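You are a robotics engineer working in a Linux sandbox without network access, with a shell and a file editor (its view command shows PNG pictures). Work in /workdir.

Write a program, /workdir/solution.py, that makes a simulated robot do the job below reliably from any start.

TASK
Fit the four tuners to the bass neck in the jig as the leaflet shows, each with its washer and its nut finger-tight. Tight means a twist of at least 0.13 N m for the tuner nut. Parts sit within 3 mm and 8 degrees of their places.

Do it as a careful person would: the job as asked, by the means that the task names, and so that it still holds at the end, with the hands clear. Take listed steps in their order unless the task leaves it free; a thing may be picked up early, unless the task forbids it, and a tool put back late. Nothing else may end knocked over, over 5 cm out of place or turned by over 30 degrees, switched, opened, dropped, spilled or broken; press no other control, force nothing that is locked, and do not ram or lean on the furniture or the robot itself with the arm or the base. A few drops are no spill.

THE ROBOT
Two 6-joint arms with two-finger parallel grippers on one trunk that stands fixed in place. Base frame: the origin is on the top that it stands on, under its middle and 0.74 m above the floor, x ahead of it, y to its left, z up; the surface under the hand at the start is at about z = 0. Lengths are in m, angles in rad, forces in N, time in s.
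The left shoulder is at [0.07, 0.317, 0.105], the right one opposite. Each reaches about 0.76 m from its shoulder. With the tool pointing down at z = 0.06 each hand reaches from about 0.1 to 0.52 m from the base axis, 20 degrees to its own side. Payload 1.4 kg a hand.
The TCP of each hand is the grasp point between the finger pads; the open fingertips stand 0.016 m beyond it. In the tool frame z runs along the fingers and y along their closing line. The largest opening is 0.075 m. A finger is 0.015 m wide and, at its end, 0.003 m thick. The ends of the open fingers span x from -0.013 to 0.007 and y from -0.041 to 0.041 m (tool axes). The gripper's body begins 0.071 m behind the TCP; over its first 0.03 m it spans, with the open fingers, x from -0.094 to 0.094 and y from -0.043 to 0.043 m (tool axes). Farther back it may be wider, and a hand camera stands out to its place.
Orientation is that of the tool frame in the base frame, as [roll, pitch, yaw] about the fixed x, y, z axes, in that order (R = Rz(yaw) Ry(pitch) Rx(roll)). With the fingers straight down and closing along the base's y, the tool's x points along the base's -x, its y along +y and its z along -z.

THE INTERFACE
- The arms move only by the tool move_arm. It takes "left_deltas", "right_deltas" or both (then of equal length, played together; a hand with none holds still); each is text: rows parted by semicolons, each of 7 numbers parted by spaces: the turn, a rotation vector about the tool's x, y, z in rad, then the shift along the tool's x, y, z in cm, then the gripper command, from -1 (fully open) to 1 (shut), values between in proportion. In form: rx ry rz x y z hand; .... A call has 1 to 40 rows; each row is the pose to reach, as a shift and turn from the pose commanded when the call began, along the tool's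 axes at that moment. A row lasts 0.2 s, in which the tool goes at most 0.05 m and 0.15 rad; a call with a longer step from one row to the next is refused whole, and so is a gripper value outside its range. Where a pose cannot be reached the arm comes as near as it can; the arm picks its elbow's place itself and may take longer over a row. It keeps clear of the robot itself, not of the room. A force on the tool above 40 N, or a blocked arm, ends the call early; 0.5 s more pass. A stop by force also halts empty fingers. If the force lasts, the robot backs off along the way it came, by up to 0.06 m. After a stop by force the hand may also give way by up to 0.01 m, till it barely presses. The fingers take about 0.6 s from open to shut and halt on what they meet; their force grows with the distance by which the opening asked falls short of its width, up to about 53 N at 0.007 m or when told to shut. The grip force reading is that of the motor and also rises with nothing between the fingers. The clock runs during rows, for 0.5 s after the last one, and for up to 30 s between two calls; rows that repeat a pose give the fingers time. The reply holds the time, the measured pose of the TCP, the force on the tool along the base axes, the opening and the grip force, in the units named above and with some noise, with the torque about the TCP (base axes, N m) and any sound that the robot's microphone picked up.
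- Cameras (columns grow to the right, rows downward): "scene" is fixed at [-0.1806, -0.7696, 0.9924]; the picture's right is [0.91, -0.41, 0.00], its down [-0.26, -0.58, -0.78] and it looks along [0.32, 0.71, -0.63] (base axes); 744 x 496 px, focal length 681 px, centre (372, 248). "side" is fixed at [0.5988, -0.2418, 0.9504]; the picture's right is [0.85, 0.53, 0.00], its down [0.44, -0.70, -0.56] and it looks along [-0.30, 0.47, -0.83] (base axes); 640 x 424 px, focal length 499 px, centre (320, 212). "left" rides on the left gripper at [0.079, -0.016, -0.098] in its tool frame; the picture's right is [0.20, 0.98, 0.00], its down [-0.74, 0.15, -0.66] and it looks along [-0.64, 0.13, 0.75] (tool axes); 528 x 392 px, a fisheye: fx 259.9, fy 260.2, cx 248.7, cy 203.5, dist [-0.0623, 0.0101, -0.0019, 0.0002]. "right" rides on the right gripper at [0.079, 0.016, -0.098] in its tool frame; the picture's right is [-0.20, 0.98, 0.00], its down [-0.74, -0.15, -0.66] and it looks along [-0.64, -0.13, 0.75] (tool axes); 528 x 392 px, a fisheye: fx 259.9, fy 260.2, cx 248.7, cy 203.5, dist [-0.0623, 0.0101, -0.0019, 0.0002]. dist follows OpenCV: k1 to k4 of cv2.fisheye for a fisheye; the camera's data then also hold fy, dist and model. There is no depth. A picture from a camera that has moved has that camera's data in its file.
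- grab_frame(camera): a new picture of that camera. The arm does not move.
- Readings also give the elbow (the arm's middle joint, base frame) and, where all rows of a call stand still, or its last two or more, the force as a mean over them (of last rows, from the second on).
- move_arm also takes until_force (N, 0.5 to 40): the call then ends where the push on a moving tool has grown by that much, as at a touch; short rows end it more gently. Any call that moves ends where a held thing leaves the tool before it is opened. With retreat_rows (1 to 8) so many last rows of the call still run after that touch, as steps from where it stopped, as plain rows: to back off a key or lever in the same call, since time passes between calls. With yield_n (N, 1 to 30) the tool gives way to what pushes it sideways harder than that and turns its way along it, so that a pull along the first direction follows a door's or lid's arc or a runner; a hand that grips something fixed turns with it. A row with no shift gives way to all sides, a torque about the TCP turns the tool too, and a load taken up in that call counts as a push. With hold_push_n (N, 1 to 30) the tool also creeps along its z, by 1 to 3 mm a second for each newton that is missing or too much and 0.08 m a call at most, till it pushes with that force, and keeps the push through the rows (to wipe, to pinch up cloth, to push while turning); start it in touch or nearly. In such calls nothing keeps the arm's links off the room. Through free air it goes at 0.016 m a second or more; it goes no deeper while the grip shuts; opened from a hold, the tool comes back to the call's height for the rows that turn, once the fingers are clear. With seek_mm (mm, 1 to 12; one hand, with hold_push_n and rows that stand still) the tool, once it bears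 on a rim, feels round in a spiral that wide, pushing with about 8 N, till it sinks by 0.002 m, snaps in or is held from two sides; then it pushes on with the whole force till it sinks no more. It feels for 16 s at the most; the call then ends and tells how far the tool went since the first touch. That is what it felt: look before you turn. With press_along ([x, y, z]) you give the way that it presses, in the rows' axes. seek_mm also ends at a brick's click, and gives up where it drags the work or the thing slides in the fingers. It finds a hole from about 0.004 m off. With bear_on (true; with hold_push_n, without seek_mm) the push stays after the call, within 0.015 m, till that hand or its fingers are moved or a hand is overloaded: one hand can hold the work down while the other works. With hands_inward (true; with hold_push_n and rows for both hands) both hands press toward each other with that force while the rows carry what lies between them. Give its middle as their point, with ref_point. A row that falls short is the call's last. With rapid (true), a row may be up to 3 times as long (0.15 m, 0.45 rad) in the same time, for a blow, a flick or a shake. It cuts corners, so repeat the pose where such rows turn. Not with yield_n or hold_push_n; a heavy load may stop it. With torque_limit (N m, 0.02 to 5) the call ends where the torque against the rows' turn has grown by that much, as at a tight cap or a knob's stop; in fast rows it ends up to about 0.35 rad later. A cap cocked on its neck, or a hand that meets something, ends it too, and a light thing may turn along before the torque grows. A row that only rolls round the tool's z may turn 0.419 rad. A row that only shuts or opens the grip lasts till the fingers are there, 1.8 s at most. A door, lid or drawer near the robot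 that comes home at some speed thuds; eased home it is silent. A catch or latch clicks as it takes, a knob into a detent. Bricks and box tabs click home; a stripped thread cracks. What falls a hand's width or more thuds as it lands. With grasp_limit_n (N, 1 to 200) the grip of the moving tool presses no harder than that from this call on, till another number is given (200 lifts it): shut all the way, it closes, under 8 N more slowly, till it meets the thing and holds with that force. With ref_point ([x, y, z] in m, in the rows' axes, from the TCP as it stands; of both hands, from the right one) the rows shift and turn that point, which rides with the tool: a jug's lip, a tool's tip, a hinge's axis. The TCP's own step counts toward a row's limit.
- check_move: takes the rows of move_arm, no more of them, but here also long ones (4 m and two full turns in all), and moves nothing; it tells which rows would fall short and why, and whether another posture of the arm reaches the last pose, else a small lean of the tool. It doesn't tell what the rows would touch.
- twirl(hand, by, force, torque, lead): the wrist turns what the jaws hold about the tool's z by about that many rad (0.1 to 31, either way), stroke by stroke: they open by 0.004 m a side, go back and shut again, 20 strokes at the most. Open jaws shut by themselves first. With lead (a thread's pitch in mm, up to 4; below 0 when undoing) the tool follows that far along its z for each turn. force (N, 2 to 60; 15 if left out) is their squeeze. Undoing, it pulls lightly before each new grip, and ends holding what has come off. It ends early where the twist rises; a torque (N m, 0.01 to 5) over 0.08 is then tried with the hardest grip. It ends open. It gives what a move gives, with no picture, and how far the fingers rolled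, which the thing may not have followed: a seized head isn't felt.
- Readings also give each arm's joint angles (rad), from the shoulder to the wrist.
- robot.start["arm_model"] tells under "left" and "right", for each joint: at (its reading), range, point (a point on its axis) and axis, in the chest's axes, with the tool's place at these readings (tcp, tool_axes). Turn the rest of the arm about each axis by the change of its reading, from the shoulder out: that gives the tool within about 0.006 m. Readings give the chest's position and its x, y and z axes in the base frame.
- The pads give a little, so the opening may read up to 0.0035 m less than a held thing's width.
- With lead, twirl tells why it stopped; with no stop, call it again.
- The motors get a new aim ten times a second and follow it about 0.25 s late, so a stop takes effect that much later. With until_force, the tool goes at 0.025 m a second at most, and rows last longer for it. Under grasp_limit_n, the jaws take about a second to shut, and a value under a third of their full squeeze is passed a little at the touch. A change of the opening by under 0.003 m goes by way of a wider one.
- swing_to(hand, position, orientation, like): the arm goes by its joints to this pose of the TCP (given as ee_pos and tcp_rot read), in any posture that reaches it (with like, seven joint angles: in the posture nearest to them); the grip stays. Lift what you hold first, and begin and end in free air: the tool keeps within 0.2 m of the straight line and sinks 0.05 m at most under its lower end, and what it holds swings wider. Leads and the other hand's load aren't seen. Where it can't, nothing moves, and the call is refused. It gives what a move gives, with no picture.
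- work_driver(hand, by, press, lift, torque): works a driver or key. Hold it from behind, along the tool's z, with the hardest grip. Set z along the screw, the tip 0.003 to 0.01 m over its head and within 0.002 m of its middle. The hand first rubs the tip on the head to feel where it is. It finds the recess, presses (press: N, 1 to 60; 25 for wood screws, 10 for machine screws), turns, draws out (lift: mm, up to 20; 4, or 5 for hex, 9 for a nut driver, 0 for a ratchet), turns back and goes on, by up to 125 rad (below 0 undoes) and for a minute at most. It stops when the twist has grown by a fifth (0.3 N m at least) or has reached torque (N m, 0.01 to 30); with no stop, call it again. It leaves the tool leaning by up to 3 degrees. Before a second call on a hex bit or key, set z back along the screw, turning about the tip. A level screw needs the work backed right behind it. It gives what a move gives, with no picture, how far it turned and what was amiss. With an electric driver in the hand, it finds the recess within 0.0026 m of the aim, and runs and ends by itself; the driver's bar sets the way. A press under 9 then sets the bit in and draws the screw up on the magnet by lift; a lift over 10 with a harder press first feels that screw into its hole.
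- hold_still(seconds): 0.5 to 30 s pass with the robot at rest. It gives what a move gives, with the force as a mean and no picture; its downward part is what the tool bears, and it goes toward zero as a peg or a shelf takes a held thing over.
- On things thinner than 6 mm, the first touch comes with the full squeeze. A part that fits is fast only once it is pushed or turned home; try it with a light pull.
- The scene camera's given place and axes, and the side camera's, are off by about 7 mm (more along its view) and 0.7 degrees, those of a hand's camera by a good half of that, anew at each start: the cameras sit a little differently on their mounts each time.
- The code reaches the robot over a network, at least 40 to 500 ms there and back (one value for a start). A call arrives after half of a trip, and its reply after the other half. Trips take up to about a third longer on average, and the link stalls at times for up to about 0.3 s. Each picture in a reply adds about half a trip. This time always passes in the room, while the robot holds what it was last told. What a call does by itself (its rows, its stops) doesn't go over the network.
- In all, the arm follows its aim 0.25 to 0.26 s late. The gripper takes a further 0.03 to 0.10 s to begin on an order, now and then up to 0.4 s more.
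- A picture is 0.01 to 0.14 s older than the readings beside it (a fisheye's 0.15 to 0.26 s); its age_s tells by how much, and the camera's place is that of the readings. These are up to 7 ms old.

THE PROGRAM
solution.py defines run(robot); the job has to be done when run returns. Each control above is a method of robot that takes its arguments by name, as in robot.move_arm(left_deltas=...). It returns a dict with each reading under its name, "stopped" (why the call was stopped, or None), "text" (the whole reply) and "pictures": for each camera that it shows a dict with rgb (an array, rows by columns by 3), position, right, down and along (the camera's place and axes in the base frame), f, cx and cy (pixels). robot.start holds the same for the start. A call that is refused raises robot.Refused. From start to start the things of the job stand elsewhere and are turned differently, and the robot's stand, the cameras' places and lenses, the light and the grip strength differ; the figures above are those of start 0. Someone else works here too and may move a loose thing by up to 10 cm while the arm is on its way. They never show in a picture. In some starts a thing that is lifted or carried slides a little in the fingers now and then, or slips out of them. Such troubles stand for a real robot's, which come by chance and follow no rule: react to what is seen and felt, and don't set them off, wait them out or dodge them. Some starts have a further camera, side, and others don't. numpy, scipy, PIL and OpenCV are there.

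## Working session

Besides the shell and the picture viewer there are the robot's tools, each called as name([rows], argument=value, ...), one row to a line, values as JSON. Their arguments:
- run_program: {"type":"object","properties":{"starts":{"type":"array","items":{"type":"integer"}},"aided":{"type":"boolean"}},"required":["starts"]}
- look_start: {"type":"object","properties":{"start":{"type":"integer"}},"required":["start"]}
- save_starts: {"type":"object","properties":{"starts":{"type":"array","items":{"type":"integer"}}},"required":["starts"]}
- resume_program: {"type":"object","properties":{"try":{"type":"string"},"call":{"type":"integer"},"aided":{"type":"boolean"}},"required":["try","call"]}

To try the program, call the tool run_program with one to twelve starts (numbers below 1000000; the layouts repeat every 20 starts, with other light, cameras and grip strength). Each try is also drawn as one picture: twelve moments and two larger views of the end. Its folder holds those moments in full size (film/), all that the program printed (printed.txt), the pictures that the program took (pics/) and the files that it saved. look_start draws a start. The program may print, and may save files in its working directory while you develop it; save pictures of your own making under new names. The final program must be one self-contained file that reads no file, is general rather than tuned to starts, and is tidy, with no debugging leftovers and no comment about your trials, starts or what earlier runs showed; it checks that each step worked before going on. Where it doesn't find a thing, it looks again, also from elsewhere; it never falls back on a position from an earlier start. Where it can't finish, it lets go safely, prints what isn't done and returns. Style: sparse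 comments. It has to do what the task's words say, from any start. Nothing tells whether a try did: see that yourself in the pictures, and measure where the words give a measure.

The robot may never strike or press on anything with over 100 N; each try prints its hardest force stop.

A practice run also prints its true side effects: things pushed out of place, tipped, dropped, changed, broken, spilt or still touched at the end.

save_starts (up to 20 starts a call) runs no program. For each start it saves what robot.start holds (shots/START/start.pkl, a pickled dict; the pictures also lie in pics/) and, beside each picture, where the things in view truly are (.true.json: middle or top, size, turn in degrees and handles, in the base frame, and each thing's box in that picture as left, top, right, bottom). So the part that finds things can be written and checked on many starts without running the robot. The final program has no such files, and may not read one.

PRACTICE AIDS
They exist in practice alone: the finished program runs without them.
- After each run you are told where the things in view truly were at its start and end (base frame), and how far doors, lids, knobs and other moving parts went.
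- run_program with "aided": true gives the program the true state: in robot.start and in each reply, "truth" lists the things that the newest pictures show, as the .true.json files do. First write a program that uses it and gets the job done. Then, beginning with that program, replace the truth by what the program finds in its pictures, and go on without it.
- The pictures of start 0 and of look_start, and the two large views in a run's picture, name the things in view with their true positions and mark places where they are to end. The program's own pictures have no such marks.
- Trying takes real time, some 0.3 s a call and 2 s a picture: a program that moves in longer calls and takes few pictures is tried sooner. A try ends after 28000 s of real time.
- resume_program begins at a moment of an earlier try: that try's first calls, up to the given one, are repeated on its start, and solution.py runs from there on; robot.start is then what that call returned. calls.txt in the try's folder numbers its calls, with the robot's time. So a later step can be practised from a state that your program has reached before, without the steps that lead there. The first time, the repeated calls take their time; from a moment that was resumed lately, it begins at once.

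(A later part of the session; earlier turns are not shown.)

run_program(starts=[82,83,88,89,91,92,93,94,98,100,104,106])

```text
start 82: the program ran to its end; ended at 1587 s after 549 calls; force stops 0; side effects: none; picture: runs/033_start82/film.png
truly, at the start (base frame, m): bass neck middle [0.469, 0.037, 0.016], turned -91.0 degrees; bass tuner middle [0.157, 0.224, 0.027], turned 80.0 degrees; tuner washer middle [0.338, 0.089, 0.016], turned 94.0 degrees; bass tuner middle [0.365, 0.287, 0.027], turned -113.0 degrees; tuner washer middle [0.341, 0.049, 0.016], turned 94.0 degrees; bass tuner middle [0.411, 0.384, 0.027], turned 50.0 degrees; tuner washer middle [0.343, 0.009, 0.016], turned 94.0 degrees; bass tuner middle [0.34, 0.192, 0.027], turned 140.0 degrees; tuner washer middle [0.346, -0.031, 0.016], turned 94.0 degrees; tuner nut middle [0.371, -0.088, 0.004], turned -52.0 degrees; tuner nut middle [0.378, -0.146, 0.004], turned 105.0 degrees; tuner nut middle [0.29, 0.007, 0.004], turned -113.0 degrees; tuner nut middle [0.247, -0.051, 0.014], turned -167.0 degrees; scrap tray middle [0.392, -0.395, 0.016], turned -90.0 degrees; blown tube middle [0.247, -0.405, 0.052], turned -90.0 degrees; tube rest middle [0.247, -0.405, 0.01], turned -90.0 degrees
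truly, at the end (base frame, m): bass neck middle [0.257, 0.016, 0.04], turned -90.0 degrees; bass tuner middle [0.213, -0.206, 0.039], turned 88.0 degrees; tuner washer middle [0.233, -0.154, 0.039], turned -34.0 degrees; bass tuner middle [0.301, -0.139, 0.039], turned -92.0 degrees; tuner washer middle [0.281, -0.132, 0.039], turned 12.0 degrees; bass tuner middle [0.301, -0.197, 0.039], turned -92.0 degrees; tuner washer middle [0.233, -0.213, 0.039], turned 76.0 degrees; bass tuner middle [0.213, -0.148, 0.039], turned 88.0 degrees; tuner washer middle [0.28, -0.19, 0.039], turned 73.0 degrees; tuner nut middle [0.233, -0.212, 0.043], turned -82.0 degrees; tuner nut middle [0.281, -0.19, 0.043], turned 94.0 degrees; tuner nut middle [0.233, -0.154, 0.043], turned -141.0 degrees; tuner nut middle [0.281, -0.132, 0.043], turned 170.0 degrees; blown tube middle [0.247, -0.405, 0.052], turned -90.0 degrees; scrap tray middle [0.392, -0.395, 0.016], turned -90.0 degrees; tube rest middle [0.247, -0.405, 0.01], turned -90.0 degrees
Trouble: a tuner is no longer where it was.
All four tuners are fitted.

start 83: the program ran to its end; ended at 1636 s after 588 calls; force stops 0; side effects: none; picture: runs/033_start83/film.png
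truly, at the start (base frame, m): bass neck middle [0.471, 0.014, 0.016], turned -89.0 degrees; bass tuner middle [0.197, 0.366, 0.027], turned 38.0 degrees; tuner washer middle [0.338, 0.075, 0.016], turned 90.0 degrees; bass tuner middle [0.366, 0.262, 0.027], turned -71.0 degrees; tuner washer middle [0.338, 0.035, 0.016], turned 90.0 degrees; bass tuner middle [0.344, 0.376, 0.027], turned 154.0 degrees; tuner washer middle [0.338, -0.005, 0.016], turned 90.0 degrees; bass tuner middle [0.365, 0.137, 0.027], turned -90.0 degrees; tuner washer middle [0.338, -0.045, 0.016], turned 90.0 degrees; tuner nut middle [0.287, 0.115, 0.01], turned 82.0 degrees; tuner nut middle [0.372, -0.099, 0.004], turned -121.0 degrees; tuner nut middle [0.285, 0.004, 0.009], turned 35.0 degrees; tuner nut middle [0.358, 0.187, 0.004], turned -63.0 degrees; scrap tray middle [0.392, -0.395, 0.016], turned -90.0 degrees; blown tube middle [0.247, -0.405, 0.052], turned -90.0 degrees; tube rest middle [0.247, -0.405, 0.01], turned -90.0 degrees
truly, at the end (base frame, m): bass neck middle [0.257, 0.016, 0.04], turned -90.0 degrees; bass tuner middle [0.301, -0.138, 0.039], turned -91.0 degrees; tuner washer middle [0.233, -0.154, 0.039], turned 150.0 degrees; bass tuner middle [0.301, -0.196, 0.039], turned -92.0 degrees; tuner washer middle [0.281, -0.132, 0.039], turned 88.0 degrees; bass tuner middle [0.213, -0.148, 0.039], turned 88.0 degrees; tuner washer middle [0.233, -0.212, 0.039], turned 57.0 degrees; bass tuner middle [0.213, -0.205, 0.039], turned 88.0 degrees; tuner washer middle [0.281, -0.19, 0.039], turned 74.0 degrees; tuner nut middle [0.281, -0.132, 0.043], turned 94.0 degrees; tuner nut middle [0.281, -0.19, 0.043], turned -147.0 degrees; tuner nut middle [0.233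, -0.212, 0.043], turned -156.0 degrees; tuner nut middle [0.233, -0.154, 0.043], turned 172.0 degrees; blown tube middle [0.247, -0.405, 0.052], turned -90.0 degrees; scrap tray middle [0.392, -0.395, 0.016], turned -90.0 degrees; tube rest middle [0.247, -0.405, 0.01], turned -90.0 degrees
Trouble: the right arm stopped: stopped in row 9 (right hand): the held thing left the tool; the commanded pose is now the measured one.
All four tuners are fitted.

start 88: the program ran to its end; ended at 1736 s after 572 calls; force stops 0; side effects: none; picture: runs/033_start88/film.png
truly, at the start (base frame, m): bass neck middle [0.458, -0.018, 0.016], turned -90.0 degrees; bass tuner middle [0.353, 0.315, 0.027], turned -85.0 degrees; tuner washer middle [0.338, 0.125, 0.016], turned 90.0 degrees; bass tuner middle [0.499, 0.428, 0.027], turned -120.0 degrees; tuner washer middle [0.338, 0.085, 0.016], turned 90.0 degrees; bass tuner middle [0.18, 0.359, 0.027], turned 3.0 degrees; tuner washer middle [0.338, 0.045, 0.016], turned 90.0 degrees; bass tuner middle [0.363, 0.185, 0.027], turned -95.0 degrees; tuner washer middle [0.338, 0.005, 0.016], turned 90.0 degrees; tuner nut middle [0.384, 0.237, 0.004], turned -6.0 degrees; tuner nut middle [0.294, 0.163, 0.004], turned 96.0 degrees; tuner nut middle [0.291, 0.061, 0.004], turned -159.0 degrees; tuner nut middle [0.25, 0.098, 0.014], turned -117.0 degrees; scrap tray middle [0.392, -0.345, 0.016], turned -90.0 degrees; blown tube middle [0.247, -0.355, 0.052], turned -90.0 degrees; thumb nut middle [0.297, -0.454, 0.067], turned -90.0 degrees
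truly, at the end (base frame, m): bass neck middle [0.257, 0.066, 0.04], turned -90.0 degrees; bass tuner middle [0.213, -0.156, 0.039], turned 89.0 degrees; tuner washer middle [0.233, -0.104, 0.039], turned 168.0 degrees; bass tuner middle [0.213, -0.097, 0.039], turned 88.0 degrees; tuner washer middle [0.281, -0.082, 0.039], turned 168.0 degrees; bass tuner middle [0.301, -0.146, 0.039], turned -91.0 degrees; tuner washer middle [0.233, -0.162, 0.039], turned 106.0 degrees; bass tuner middle [0.301, -0.088, 0.039], turned -92.0 degrees; tuner washer middle [0.281, -0.14, 0.039], turned 76.0 degrees; tuner nut middle [0.233, -0.104, 0.043], turned 169.0 degrees; tuner nut middle [0.281, -0.14, 0.043], turned -87.0 degrees; tuner nut middle [0.281, -0.082, 0.043], turned 170.0 degrees; tuner nut middle [0.233, -0.162, 0.043], turned -151.0 degrees; blown tube middle [0.247, -0.355, 0.052], turned -90.0 degrees; thumb nut middle [0.297, -0.454, 0.067], turned -90.0 degrees; scrap tray middle [0.392, -0.345, 0.016], turned -90.0 degrees
All four tuners are fitted.

start 89: the program ran to its end; ended at 2520 s after 875 calls; force stops 0; side effects: none; picture: runs/033_start89/film.png
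truly, at the start (base frame, m): bass neck middle [0.466, 0.034, 0.016], turned -91.0 degrees; bass tuner middle [0.314, 0.317, 0.027], turned -90.0 degrees; tuner washer middle [0.342, 0.055, 0.016], turned 90.0 degrees; bass tuner middle [0.442, 0.374, 0.027], turned -104.0 degrees; tuner washer middle [0.342, 0.015, 0.016], turned 90.0 degrees; bass tuner middle [0.367, 0.238, 0.027], turned -144.0 degrees; tuner washer middle [0.341, -0.025, 0.016], turned 90.0 degrees; bass tuner middle [0.364, 0.127, 0.027], turned -100.0 degrees; tuner washer middle [0.341, -0.065, 0.016], turned 90.0 degrees; tuner nut middle [0.373, -0.124, 0.004], turned 93.0 degrees; tuner nut middle [0.271, 0.205, 0.014], turned -86.0 degrees; tuner nut middle [0.241, 0.081, 0.014], turned -96.0 degrees; tuner nut middle [0.283, -0.046, 0.009], turned -1.0 degrees; scrap tray middle [0.392, -0.395, 0.016], turned -90.0 degrees; blown tube middle [0.247, -0.405, 0.052], turned -90.0 degrees; tube rest middle [0.247, -0.405, 0.01], turned -90.0 degrees
truly, at the end (base frame, m): bass neck middle [0.258, 0.016, 0.04], turned -90.0 degrees; bass tuner middle [0.213, -0.148, 0.039], turned 88.0 degrees; tuner washer middle [0.233, -0.154, 0.039], turned -4.0 degrees; bass tuner middle [0.301, -0.197, 0.039], turned -92.0 degrees; tuner washer middle [0.281, -0.132, 0.039], turned 45.0 degrees; bass tuner middle [0.301, -0.138, 0.039], turned -92.0 degrees; tuner washer middle [0.233, -0.212, 0.039], turned 87.0 degrees; bass tuner middle [0.213, -0.206, 0.039], turned 88.0 degrees; tuner washer middle [0.281, -0.19, 0.039], turned 75.0 degrees; tuner nut middle [0.281, -0.19, 0.043], turned 34.0 degrees; tuner nut middle [0.233, -0.154, 0.043], turned 169.0 degrees; tuner nut middle [0.281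, -0.132, 0.043], turned -144.0 degrees; tuner nut middle [0.233, -0.212, 0.043], turned -30.0 degrees; blown tube middle [0.247, -0.405, 0.052], turned -90.0 degrees; scrap tray middle [0.392, -0.395, 0.016], turned -90.0 degrees; tube rest middle [0.247, -0.405, 0.01], turned -90.0 degrees
Trouble: a tuner is no longer where it was.
Trouble: a tuner sits oddly in the fingers.
Trouble: something lies where a tuner is to be put down.
Trouble: something lies where a tuner is to be put down.
Trouble: something lies where a tuner is to be put down.
Trouble: something lies where a tuner is to be put down.
Trouble: something lies where a tuner is to be put down.
Trouble: something lies where a tuner is to be put down.
Trouble: something lies where a tuner is to be put down.
Trouble: something lies where a tuner is to be put down.
Trouble: something lies where a tuner is to be put down.
Trouble: a tuner is no longer where it was.
Trouble: a tuner does not sink into its pocket.
Trouble: a tuner does not sink into its pocket.
Trouble: a tuner is no longer where it was.
All four tuners are fitted.

start 91: the program ran to its end; ended at 1691 s after 562 calls; force stops 0; side effects: none; picture: runs/033_start91/film.png
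truly, at the start (base frame, m): bass neck middle [0.475, 0.055, 0.016], turned -90.0 degrees; bass tuner middle [0.229, 0.365, 0.027], turned -106.0 degrees; tuner washer middle [0.314, 0.078, 0.016], turned 91.0 degrees; bass tuner middle [0.351, 0.329, 0.027], turned -137.0 degrees; tuner washer middle [0.315, 0.038, 0.016], turned 91.0 degrees; bass tuner middle [0.347, 0.201, 0.027], turned -90.0 degrees; tuner washer middle [0.316, -0.002, 0.016], turned 91.0 degrees; bass tuner middle [0.351, 0.144, 0.027], turned -91.0 degrees; tuner washer middle [0.317, -0.042, 0.016], turned 91.0 degrees; tuner nut middle [0.328, -0.147, 0.004], turned 29.0 degrees; tuner nut middle [0.26, 0.073, 0.014], turned -16.0 degrees; tuner nut middle [0.256, -0.029, 0.014], turned -17.0 degrees; tuner nut middle [0.241, 0.015, 0.014], turned 50.0 degrees; scrap tray middle [0.392, -0.395, 0.016], turned -90.0 degrees; blown tube middle [0.247, -0.405, 0.052], turned -90.0 degrees; tube rest middle [0.247, -0.405, 0.01], turned -90.0 degrees
truly, at the end (base frame, m): bass neck middle [0.256, 0.016, 0.04], turned -90.0 degrees; bass tuner middle [0.301, -0.196, 0.039], turned -91.0 degrees; tuner washer middle [0.233, -0.155, 0.039], turned 165.0 degrees; bass tuner middle [0.301, -0.139, 0.039], turned -92.0 degrees; tuner washer middle [0.281, -0.132, 0.039], turned 118.0 degrees; bass tuner middle [0.213, -0.148, 0.039], turned 88.0 degrees; tuner washer middle [0.233, -0.212, 0.039], turned 57.0 degrees; bass tuner middle [0.213, -0.206, 0.039], turned 88.0 degrees; tuner washer middle [0.28, -0.19, 0.039], turned 76.0 degrees; tuner nut middle [0.281, -0.19, 0.043], turned 34.0 degrees; tuner nut middle [0.233, -0.154, 0.043], turned -72.0 degrees; tuner nut middle [0.233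, -0.212, 0.043], turned -86.0 degrees; tuner nut middle [0.281, -0.132, 0.043], turned -76.0 degrees; blown tube middle [0.247, -0.405, 0.052], turned -90.0 degrees; scrap tray middle [0.392, -0.395, 0.016], turned -90.0 degrees; tube rest middle [0.247, -0.405, 0.01], turned -90.0 degrees
All four tuners are fitted.

start 92: the program ran to its end; ended at 1628 s after 582 calls; force stops 0; side effects: none; picture: runs/033_start92/film.png
truly, at the start (base frame, m): bass neck middle [0.476, -0.021, 0.016], turned -90.0 degrees; bass tuner middle [0.42, 0.375, 0.027], turned -36.0 degrees; tuner washer middle [0.348, -0.033, 0.016], turned 80.0 degrees; bass tuner middle [0.16, 0.21, 0.027], turned -168.0 degrees; tuner washer middle [0.341, -0.073, 0.016], turned 80.0 degrees; bass tuner middle [0.364, 0.269, 0.027], turned 10.0 degrees; tuner washer middle [0.334, -0.112, 0.016], turned 80.0 degrees; bass tuner middle [0.371, 0.095, 0.027], turned -63.0 degrees; tuner washer middle [0.327, -0.151, 0.016], turned 80.0 degrees; tuner nut middle [0.182, 0.113, 0.004], turned -65.0 degrees; tuner nut middle [0.316, 0.389, 0.004], turned 28.0 degrees; tuner nut middle [0.401, -0.025, 0.012], turned 149.0 degrees; tuner nut middle [0.205, -0.044, 0.004], turned -79.0 degrees; scrap tray middle [0.392, -0.395, 0.016], turned -90.0 degrees; blown tube middle [0.247, -0.405, 0.052], turned -90.0 degrees; tube rest middle [0.247, -0.405, 0.01], turned -90.0 degrees
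truly, at the end (base frame, m): bass neck middle [0.257, 0.016, 0.04], turned -90.0 degrees; bass tuner middle [0.301, -0.197, 0.039], turned -92.0 degrees; tuner washer middle [0.233, -0.154, 0.039], turned 77.0 degrees; bass tuner middle [0.213, -0.206, 0.039], turned 88.0 degrees; tuner washer middle [0.281, -0.132, 0.039], turned 65.0 degrees; bass tuner middle [0.301, -0.139, 0.039], turned -92.0 degrees; tuner washer middle [0.233, -0.212, 0.039], turned 66.0 degrees; bass tuner middle [0.213, -0.148, 0.039], turned 88.0 degrees; tuner washer middle [0.281, -0.19, 0.039], turned 80.0 degrees; tuner nut middle [0.281, -0.132, 0.043], turned -148.0 degrees; tuner nut middle [0.233, -0.154, 0.043], turned -132.0 degrees; tuner nut middle [0.233, -0.212, 0.043], turned 81.0 degrees; tuner nut middle [0.281, -0.19, 0.043], turned -159.0 degrees; blown tube middle [0.247, -0.405, 0.052], turned -90.0 degrees; scrap tray middle [0.392, -0.395, 0.016], turned -90.0 degrees; tube rest middle [0.247, -0.405, 0.01], turned -90.0 degrees
All four tuners are fitted.

start 93: the program ran to its end; ended at 3343 s after 1473 calls; force stops 0; side effects: none; picture: runs/033_start93/film.png
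truly, at the start (base frame, m): bass neck middle [0.475, -0.005, 0.016], turned -89.0 degrees; bass tuner middle [0.365, 0.299, 0.027], turned -90.0 degrees; tuner washer middle [0.345, 0.076, 0.016], turned 88.0 degrees; bass tuner middle [0.322, 0.38, 0.027], turned 27.0 degrees; tuner washer middle [0.344, 0.036, 0.016], turned 88.0 degrees; bass tuner middle [0.505, 0.351, 0.027], turned 55.0 degrees; tuner washer middle [0.343, -0.004, 0.016], turned 88.0 degrees; bass tuner middle [0.357, 0.225, 0.027], turned -43.0 degrees; tuner washer middle [0.341, -0.044, 0.016], turned 88.0 degrees; tuner nut middle [0.24, 0.113, 0.014], turned -5.0 degrees; tuner nut middle [0.185, 0.23, 0.004], turned -107.0 degrees; tuner nut middle [0.27, 0.035, 0.014], turned 100.0 degrees; tuner nut middle [0.284, 0.144, 0.009], turned 27.0 degrees; scrap tray middle [0.392, -0.395, 0.016], turned -90.0 degrees; blown tube middle [0.247, -0.405, 0.052], turned -90.0 degrees; tube rest middle [0.247, -0.405, 0.01], turned -90.0 degrees
truly, at the end (base frame, m): bass neck middle [0.256, 0.016, 0.04], turned -90.0 degrees; bass tuner middle [0.213, -0.206, 0.039], turned 88.0 degrees; tuner washer middle [0.233, -0.154, 0.039], turned 161.0 degrees; bass tuner middle [0.301, -0.139, 0.039], turned -92.0 degrees; tuner washer middle [0.281, -0.132, 0.039], turned 27.0 degrees; bass tuner middle [0.213, -0.149, 0.039], turned 90.0 degrees; tuner washer middle [0.233, -0.212, 0.039], turned 54.0 degrees; bass tuner middle [0.301, -0.196, 0.039], turned -92.0 degrees; tuner washer middle [0.28, -0.19, 0.039], turned 73.0 degrees; tuner nut middle [0.239, 0.111, 0.014], turned -2.0 degrees; tuner nut middle [0.281, -0.132, 0.043], turned 171.0 degrees; tuner nut middle [0.281, -0.19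, 0.043], turned 35.0 degrees; tuner nut middle [0.233, -0.212, 0.043], turned -138.0 degrees; blown tube middle [0.247, -0.405, 0.052], turned -90.0 degrees; scrap tray middle [0.392, -0.395, 0.016], turned -90.0 degrees; tube rest middle [0.247, -0.405, 0.01], turned -90.0 degrees
Trouble: no nut can be picked up.
Trouble: no nut can be picked up.
Trouble: no nut can be picked up.
Trouble: no nut can be picked up.
Trouble: no nut can be picked up.
Trouble: no nut can be picked up.
Trouble: no nut can be picked up.
Trouble: no nut can be picked up.
Trouble: no nut can be picked up.
Trouble: no nut can be picked up.
Trouble: no nut can be picked up.
Trouble: no nut can be picked up.
Trouble: no nut can be picked up.
Not done: 1 nuts to tighten.

start 94: the program ran to its end; ended at 1641 s after 558 calls; force stops 0; side effects: none; picture: runs/033_start94/film.png
truly, at the start (base frame, m): bass neck middle [0.481, 0.012, 0.016], turned -90.0 degrees; bass tuner middle [0.38, 0.288, 0.027], turned -71.0 degrees; tuner washer middle [0.355, 0.069, 0.016], turned 89.0 degrees; bass tuner middle [0.263, 0.382, 0.027], turned -21.0 degrees; tuner washer middle [0.354, 0.029, 0.016], turned 89.0 degrees; bass tuner middle [0.373, -0.122, 0.027], turned 175.0 degrees; tuner washer middle [0.353, -0.011, 0.016], turned 89.0 degrees; bass tuner middle [0.346, 0.133, 0.027], turned -83.0 degrees; tuner washer middle [0.352, -0.051, 0.016], turned 89.0 degrees; tuner nut middle [0.39, 0.192, 0.004], turned 55.0 degrees; tuner nut middle [0.259, 0.013, 0.014], turned -122.0 degrees; tuner nut middle [0.196, 0.073, 0.004], turned 58.0 degrees; tuner nut middle [0.294, -0.054, 0.004], turned 142.0 degrees; scrap tray middle [0.392, -0.395, 0.016], turned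 -90.0 degrees; blown tube middle [0.247, -0.405, 0.052], turned -90.0 degrees; tube rest middle [0.247, -0.405, 0.01], turned -90.0 degrees
truly, at the end (base frame, m): bass neck middle [0.257, 0.016, 0.04], turned -90.0 degrees; bass tuner middle [0.301, -0.139, 0.039], turned -92.0 degrees; tuner washer middle [0.233, -0.154, 0.039], turned 167.0 degrees; bass tuner middle [0.213, -0.148, 0.039], turned 89.0 degrees; tuner washer middle [0.281, -0.132, 0.039], turned 122.0 degrees; bass tuner middle [0.213, -0.206, 0.039], turned 88.0 degrees; tuner washer middle [0.233, -0.212, 0.039], turned 91.0 degrees; bass tuner middle [0.301, -0.197, 0.039], turned -92.0 degrees; tuner washer middle [0.28, -0.19, 0.039], turned 77.0 degrees; tuner nut middle [0.233, -0.154, 0.043], turned -22.0 degrees; tuner nut middle [0.233, -0.212, 0.043], turned 157.0 degrees; tuner nut middle [0.281, -0.132, 0.043], turned -85.0 degrees; tuner nut middle [0.281, -0.19, 0.043], turned 73.0 degrees; blown tube middle [0.247, -0.405, 0.052], turned -90.0 degrees; scrap tray middle [0.392, -0.395, 0.016], turned -90.0 degrees; tube rest middle [0.247, -0.405, 0.01], turned -90.0 degrees
Trouble: a tuner does not sink into its pocket.
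All four tuners are fitted.

start 98: the program ran to its end; ended at 1719 s after 532 calls; force stops 0; side effects: none; picture: runs/033_start98/film.png
truly, at the start (base frame, m): bass neck middle [0.467, 0.016, 0.016], turned -90.0 degrees; bass tuner middle [0.365, 0.299, 0.027], turned -90.0 degrees; tuner washer middle [0.32, 0.101, 0.016], turned 93.0 degrees; bass tuner middle [0.364, 0.187, 0.027], turned -101.0 degrees; tuner washer middle [0.322, 0.061, 0.016], turned 93.0 degrees; bass tuner middle [0.414, 0.385, 0.027], turned -5.0 degrees; tuner washer middle [0.324, 0.021, 0.016], turned 93.0 degrees; bass tuner middle [0.188, 0.362, 0.027], turned -160.0 degrees; tuner washer middle [0.326, -0.019, 0.016], turned 93.0 degrees; tuner nut middle [0.262, 0.197, 0.014], turned -89.0 degrees; tuner nut middle [0.298, 0.367, 0.004], turned 11.0 degrees; tuner nut middle [0.196, -0.032, 0.004], turned 10.0 degrees; tuner nut middle [0.184, 0.16, 0.004], turned 73.0 degrees; scrap tray middle [0.392, -0.395, 0.016], turned -90.0 degrees; blown tube middle [0.247, -0.405, 0.052], turned -90.0 degrees; tube rest middle [0.247, -0.405, 0.01], turned -90.0 degrees
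truly, at the end (base frame, m): bass neck middle [0.256, 0.015, 0.04], turned -90.0 degrees; bass tuner middle [0.213, -0.148, 0.039], turned 88.0 degrees; tuner washer middle [0.233, -0.154, 0.039], turned -171.0 degrees; bass tuner middle [0.213, -0.206, 0.039], turned 89.0 degrees; tuner washer middle [0.28, -0.132, 0.039], turned 151.0 degrees; bass tuner middle [0.301, -0.196, 0.039], turned -91.0 degrees; tuner washer middle [0.233, -0.213, 0.039], turned 100.0 degrees; bass tuner middle [0.301, -0.138, 0.039], turned -91.0 degrees; tuner washer middle [0.281, -0.19, 0.039], turned 64.0 degrees; tuner nut middle [0.233, -0.212, 0.043], turned 151.0 degrees; tuner nut middle [0.233, -0.154, 0.043], turned -149.0 degrees; tuner nut middle [0.281, -0.19, 0.043], turned -83.0 degrees; tuner nut middle [0.281, -0.132, 0.043], turned -79.0 degrees; blown tube middle [0.247, -0.405, 0.052], turned -90.0 degrees; scrap tray middle [0.392, -0.395, 0.016], turned -90.0 degrees; tube rest middle [0.247, -0.405, 0.01], turned -90.0 degrees
All four tuners are fitted.

start 100: the program ran to its end; ended at 1680 s after 586 calls; force stops 0; side effects: none; picture: runs/033_start100/film.png
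truly, at the start (base frame, m): bass neck middle [0.471, 0.268, 0.016], turned -91.0 degrees; bass tuner middle [0.435, 0.572, 0.027], turned -88.0 degrees; tuner washer middle [0.337, 0.273, 0.016], turned 92.0 degrees; bass tuner middle [0.161, 0.475, 0.027], turned -73.0 degrees; tuner washer middle [0.339, 0.233, 0.016], turned 92.0 degrees; bass tuner middle [0.346, 0.419, 0.027], turned -96.0 degrees; tuner washer middle [0.34, 0.193, 0.016], turned 92.0 degrees; bass tuner middle [0.37, 0.346, 0.027], turned -95.0 degrees; tuner washer middle [0.341, 0.154, 0.016], turned 92.0 degrees; tuner nut middle [0.336, 0.541, 0.004], turned 142.0 degrees; tuner nut middle [0.338, 0.053, 0.004], turned 32.0 degrees; tuner nut middle [0.244, 0.331, 0.014], turned 160.0 degrees; tuner nut middle [0.284, 0.179, 0.009], turned -145.0 degrees; thumb nut middle [0.297, -0.304, 0.067], turned -90.0 degrees; scrap tray middle [0.392, -0.195, 0.016], turned -90.0 degrees; tube cage middle [0.297, -0.43, 0.123], turned -90.0 degrees
truly, at the end (base frame, m): bass neck middle [0.258, 0.216, 0.04], turned -90.0 degrees; bass tuner middle [0.301, 0.003, 0.039], turned -92.0 degrees; tuner washer middle [0.233, 0.046, 0.039], turned 32.0 degrees; bass tuner middle [0.213, -0.005, 0.039], turned 88.0 degrees; tuner washer middle [0.281, 0.068, 0.039], turned 62.0 degrees; bass tuner middle [0.213, 0.053, 0.039], turned 88.0 degrees; tuner washer middle [0.233, -0.012, 0.039], turned 50.0 degrees; bass tuner middle [0.301, 0.062, 0.039], turned -92.0 degrees; tuner washer middle [0.281, 0.01, 0.039], turned 62.0 degrees; tuner nut middle [0.233, 0.046, 0.043], turned 62.0 degrees; tuner nut middle [0.281, 0.01, 0.043], turned -10.0 degrees; tuner nut middle [0.281, 0.068, 0.043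], turned 79.0 degrees; tuner nut middle [0.233, -0.012, 0.043], turned 122.0 degrees; thumb nut middle [0.297, -0.304, 0.067], turned -90.0 degrees; tube cage middle [0.297, -0.43, 0.123], turned -90.0 degrees; blown tube middle [0.247, -0.205, 0.052], turned -90.0 degrees
Trouble: a tuner does not sink into its pocket.
All four tuners are fitted.

start 104: the program ran to its end; ended at 1729 s after 685 calls; force stops 0; side effects: none; picture: runs/033_start104/film.png
truly, at the start (base frame, m): bass neck middle [0.374, 0.028, 0.016], turned -90.0 degrees; bass tuner middle [0.293, 0.413, 0.027], turned 12.0 degrees; tuner washer middle [0.224, 0.115, 0.016], turned 96.0 degrees; bass tuner middle [0.265, 0.318, 0.027], turned -56.0 degrees; tuner washer middle [0.228, 0.076, 0.016], turned 96.0 degrees; bass tuner middle [0.249, 0.249, 0.027], turned -91.0 degrees; tuner washer middle [0.233, 0.036, 0.016], turned 96.0 degrees; bass tuner middle [0.252, 0.19, 0.027], turned -102.0 degrees; tuner washer middle [0.237, -0.004, 0.016], turned 96.0 degrees; tuner nut middle [0.293, -0.02, 0.008], turned 6.0 degrees; tuner nut middle [0.148, 0.202, 0.014], turned 137.0 degrees; tuner nut middle [0.171, 0.083, 0.014], turned -68.0 degrees; tuner nut middle [0.159, -0.028, 0.014], turned -171.0 degrees; scrap tray middle [0.292, -0.345, 0.016], turned -90.0 degrees; thumb nut middle [0.197, -0.454, 0.067], turned -90.0 degrees; bass neck leaflet middle [0.541, 0.069, 0.133], turned -90.0 degrees
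truly, at the end (base frame, m): bass neck middle [0.157, 0.066, 0.04], turned -90.0 degrees; bass tuner middle [0.113, -0.156, 0.039], turned 90.0 degrees; tuner washer middle [0.133, -0.104, 0.039], turned 167.0 degrees; bass tuner middle [0.113, -0.097, 0.039], turned 88.0 degrees; tuner washer middle [0.181, -0.082, 0.039], turned 95.0 degrees; bass tuner middle [0.201, -0.147, 0.039], turned -92.0 degrees; tuner washer middle [0.134, -0.162, 0.039], turned 145.0 degrees; bass tuner middle [0.201, -0.089, 0.039], turned -92.0 degrees; tuner washer middle [0.181, -0.14, 0.039], turned 92.0 degrees; tuner nut middle [0.133, -0.162, 0.043], turned -11.0 degrees; tuner nut middle [0.133, -0.104, 0.043], turned 79.0 degrees; tuner nut middle [0.181, -0.14, 0.043], turned -116.0 degrees; tuner nut middle [0.181, -0.082, 0.043], turned 124.0 degrees; scrap tray middle [0.292, -0.345, 0.016], turned -90.0 degrees; blown tube middle [0.147, -0.355, 0.052], turned -90.0 degrees; thumb nut middle [0.197, -0.454, 0.067], turned -90.0 degrees
Trouble: the right arm stopped: out of reach.
Trouble: a nut is no longer where it was.
All four tuners are fitted.

start 106: the program ran to its end; ended at 2042 s after 623 calls; force stops 0; side effects: none; picture: runs/033_start106/film.png
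truly, at the start (base frame, m): bass neck middle [0.466, -0.013, 0.016], turned -91.0 degrees; bass tuner middle [0.4, 0.358, 0.027], turned 87.0 degrees; tuner washer middle [0.342, 0.008, 0.016], turned 90.0 degrees; bass tuner middle [0.349, 0.296, 0.027], turned 83.0 degrees; tuner washer middle [0.342, -0.032, 0.016], turned 90.0 degrees; bass tuner middle [0.354, 0.215, 0.027], turned -112.0 degrees; tuner washer middle [0.342, -0.072, 0.016], turned 90.0 degrees; bass tuner middle [0.349, 0.128, 0.027], turned -96.0 degrees; tuner washer middle [0.342, -0.112, 0.016], turned 90.0 degrees; tuner nut middle [0.285, -0.081, 0.009], turned 94.0 degrees; tuner nut middle [0.246, -0.084, 0.014], turned -7.0 degrees; tuner nut middle [0.254, 0.128, 0.014], turned 138.0 degrees; tuner nut middle [0.194, -0.064, 0.004], turned 41.0 degrees; scrap tray middle [0.392, -0.395, 0.016], turned -90.0 degrees; blown tube middle [0.247, -0.405, 0.052], turned -90.0 degrees; tube rest middle [0.247, -0.405, 0.01], turned -90.0 degrees
truly, at the end (base frame, m): bass neck middle [0.257, 0.015, 0.04], turned -90.0 degrees; bass tuner middle [0.213, -0.206, 0.039], turned 88.0 degrees; tuner washer middle [0.233, -0.154, 0.039], turned 75.0 degrees; bass tuner middle [0.301, -0.196, 0.039], turned -90.0 degrees; tuner washer middle [0.281, -0.133, 0.039], turned 87.0 degrees; bass tuner middle [0.213, -0.148, 0.039], turned 88.0 degrees; tuner washer middle [0.233, -0.212, 0.039], turned 79.0 degrees; bass tuner middle [0.301, -0.139, 0.039], turned -91.0 degrees; tuner washer middle [0.28, -0.19, 0.039], turned 103.0 degrees; tuner nut middle [0.233, -0.212, 0.043], turned 93.0 degrees; tuner nut middle [0.281, -0.132, 0.043], turned -66.0 degrees; tuner nut middle [0.233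, -0.154, 0.043], turned 35.0 degrees; tuner nut middle [0.281, -0.19, 0.043], turned -82.0 degrees; blown tube middle [0.247, -0.405, 0.052], turned -90.0 degrees; scrap tray middle [0.392, -0.395, 0.016], turned -90.0 degrees; tube rest middle [0.247, -0.405, 0.01], turned -90.0 degrees
Trouble: the fingers missed a nut.
All four tuners are fitted.
```

```bash
cd /workdir; head -70 runs/033_start93/calls.txt | cut -c1-150; ls runs/033_start93/pics | head -60 | tr '\n' ' '; sed -n 1,200p tap.py | head -90
```

```text
1 1.9 s move_arm
2 3.8 s move_arm
3 5.5 s move_arm
4 8.1 s move_arm
5 8.2 s grab_frame
6 11.2 s move_arm
7 11.3 s grab_frame
8 14.1 s move_arm
9 14.2 s grab_frame
10 16.9 s move_arm
11 17.1 s grab_frame
12 20.1 s move_arm
13 20.2 s grab_frame
14 23.0 s move_arm
15 23.1 s grab_frame
16 25.9 s move_arm
17 26.1 s grab_frame
18 28.8 s move_arm
19 28.9 s grab_frame
20 31.9 s move_arm
21 35.8 s move_arm
22 35.9 s grab_frame
23 38.3 s move_arm
24 38.4 s grab_frame
25 41.2 s move_arm
26 41.3 s grab_frame
27 43.7 s move_arm
28 43.8 s grab_frame
29 46.8 s move_arm
30 46.9 s grab_frame
31 49.9 s move_arm
32 50.0 s grab_frame
33 65.2 s move_arm
34 65.3 s grab_frame
35 67.3 s move_arm
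36 70.9 s move_arm
37 75.8 s move_arm
38 77.4 s move_arm
39 79.9 s move_arm
40 80.0 s grab_frame
41 83.4 s move_arm
42 83.5 s grab_frame
43 86.5 s move_arm
44 86.7 s grab_frame
45 96.8 s move_arm
46 97.0 s grab_frame
47 99.5 s move_arm
48 100.6 s move_arm
49 102.2 s move_arm
50 102.3 s grab_frame
51 105.9 s move_arm
52 106.1 s grab_frame
53 108.1 s move_arm
54 109.1 s move_arm
55 111.0 s move_arm
56 115.8 s move_arm
57 120.5 s move_arm
58 120.6 s grab_frame
59 123.2 s move_arm
60 126.8 s move_arm
61 127.9 s move_arm
62 129.5 s move_arm
63 129.7 s grab_frame
64 134.2 s move_arm
65 134.4 s grab_frame
66 138.5 s move_arm
67 140.1 s move_arm
68 142.0 s move_arm
69 144.6 s move_arm
70 147.7 s move_arm
000_left.json 000_left.png 000_right.json 000_right.png 000_scene.json 000_scene.png 000_side.json 000_side.png 006_right.json 006_right.png 009_right.json 009_right.png 011_right.json 011_right.png 014_right.json 014_right.png 016_right.json 016_right.png 019_right.json 019_right.png 021_right.json 021_right.png 024_right.json 024_right.png 028_left.json 028_left.png 030_left.json 030_left.png 033_left.json 033_left.png 035_left.json 035_left.png 038_left.json 038_left.png 040_left.json 040_left.png 043_left.json 043_left.png 051_left.json 051_left.png 054_left.json 054_left.png 056_left.json 056_left.png 059_left.json 059_left.png 064_left.json 064_left.png 066_left.json 066_left.png 074_right.json 074_right.png 080_right.json 080_right.png 083_right.json 083_right.png 093_right.json 093_right.png 1000_left.json 1000_left.png """dev only: records every robot call; replays them offline"""
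import pickle,os,sys,time,traceback
class Tap:
    def __init__(s,robot):
        s._r=robot; s.start=robot.start; s.Refused=robot.Refused; s._f=open('tap.pkl','wb'); s.n=0; s.t=robot.start.get('time_s'); s._put('start',{},robot.start)
    def _put(s,name,kw,r): pickle.dump((name,kw,r),s._f); s._f.flush()
    def __getattr__(s,name):
        def f(**kw):
            try: r=getattr(s._r,name)(**kw)
            except s.Refused as e: s._put(name,kw,str(e)); raise
            s.n+=1; s.t=r.get('time_s',s.t); s._put(name,kw,r); return r
        return f
def load(run):
    f=open(f'/workdir/runs/{run}/tap.pkl','rb')
    while True:
        try: yield pickle.load(f)
        except EOFError: return
class End(BaseException): pass
class Replay:
    class Refused(Exception): pass
    def __init__(s,run): s._g=load(run); s.start=next(s._g)[2]; s.n=0; s.t=s.start.get('time_s')
    def __getattr__(s,name):
        def f(**kw):
            e=next(s._g,None)
            if e is None or e[0]!=name: raise End(f'{s.n} {name} {e and e[0]}')
            if isinstance(e[2],str): raise s.Refused(e[2])
            s.n+=1; s.t=e[2].get('time_s',s.t); return e[2]
        return f
import glob,io
def dump(job,G,name):
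    class P(pickle.Pickler):
        def persistent_id(s,o):
            if o is job.robot: return '@robot'
            if isinstance(o,type) and G.get(o.__name__) is o and o.__module__==G['__name__']: return o.__name__
    with open(name,'wb') as f: P(f,4).dump(job)
def undump(name,G,robot):
    class U(pickle.Unpickler):
        def persistent_load(s,k): return robot if k=='@robot' else G[k]
    return U(open(name,'rb')).load()
def checkpoint_for(t,st):
    c=sorted(glob.glob(f'/workdir/runs/*_start{st}/ck_{t:.1f}.pkl')); return c[-1]
```

View /workdir/runs/033_start93/film.png

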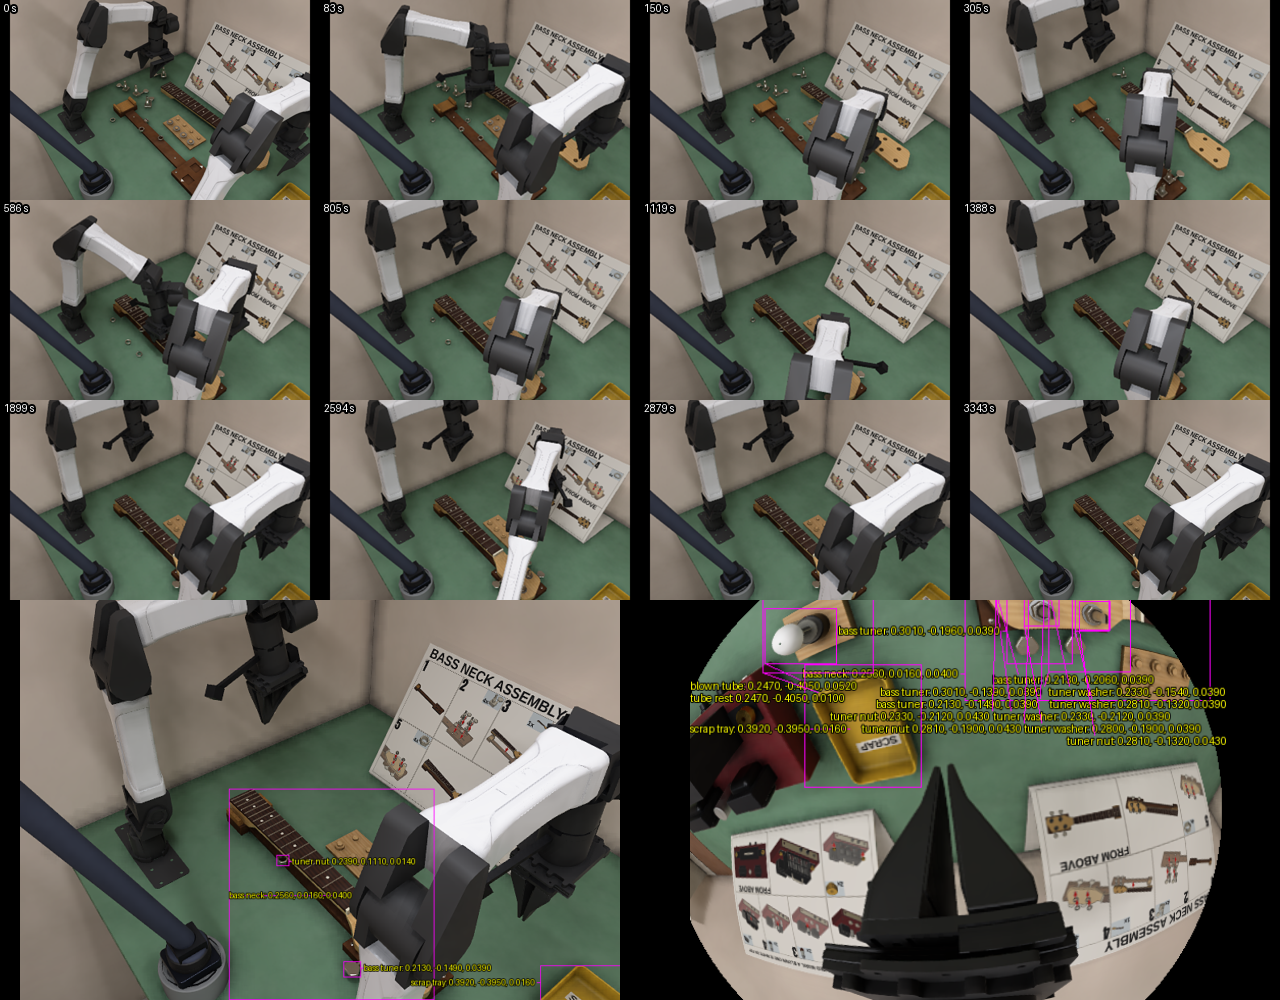

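```bash
cd /workdir; ls runs | tail -30; cat runs/033_start93/printed.txt | head -80; wc -l src/*.py solution.py; cmp solution.py tmp/solution_033.py && echo same
```

```text
026_start8
027_start7
028_start5
029_start1
030_start7
031_start66
032_start73
032_start74
032_start75
032_start76
032_start77
032_start80
032_start81
032_start85
032_start86
032_start87
032_start90
032_start99
033_start100
033_start104
033_start106
033_start82
033_start83
033_start88
033_start89
033_start91
033_start92
033_start93
033_start94
033_start98
Trouble: no nut can be picked up.
Trouble: no nut can be picked up.
Trouble: no nut can be picked up.
Trouble: no nut can be picked up.
Trouble: no nut can be picked up.
Trouble: no nut can be picked up.
Trouble: no nut can be picked up.
Trouble: no nut can be picked up.
Trouble: no nut can be picked up.
Trouble: no nut can be picked up.
Trouble: no nut can be picked up.
Trouble: no nut can be picked up.
Trouble: no nut can be picked up.
Not done: 1 nuts to tighten.
   164 src/a_geo.py
   280 src/b_view.py
   215 src/b_wparts.py
   103 src/c_estimate.py
   190 src/d_arm.py
   238 src/e_bench.py
   388 src/f_hands.py
   525 src/g_job.py
  2073 solution.py
  4176 total
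same
```

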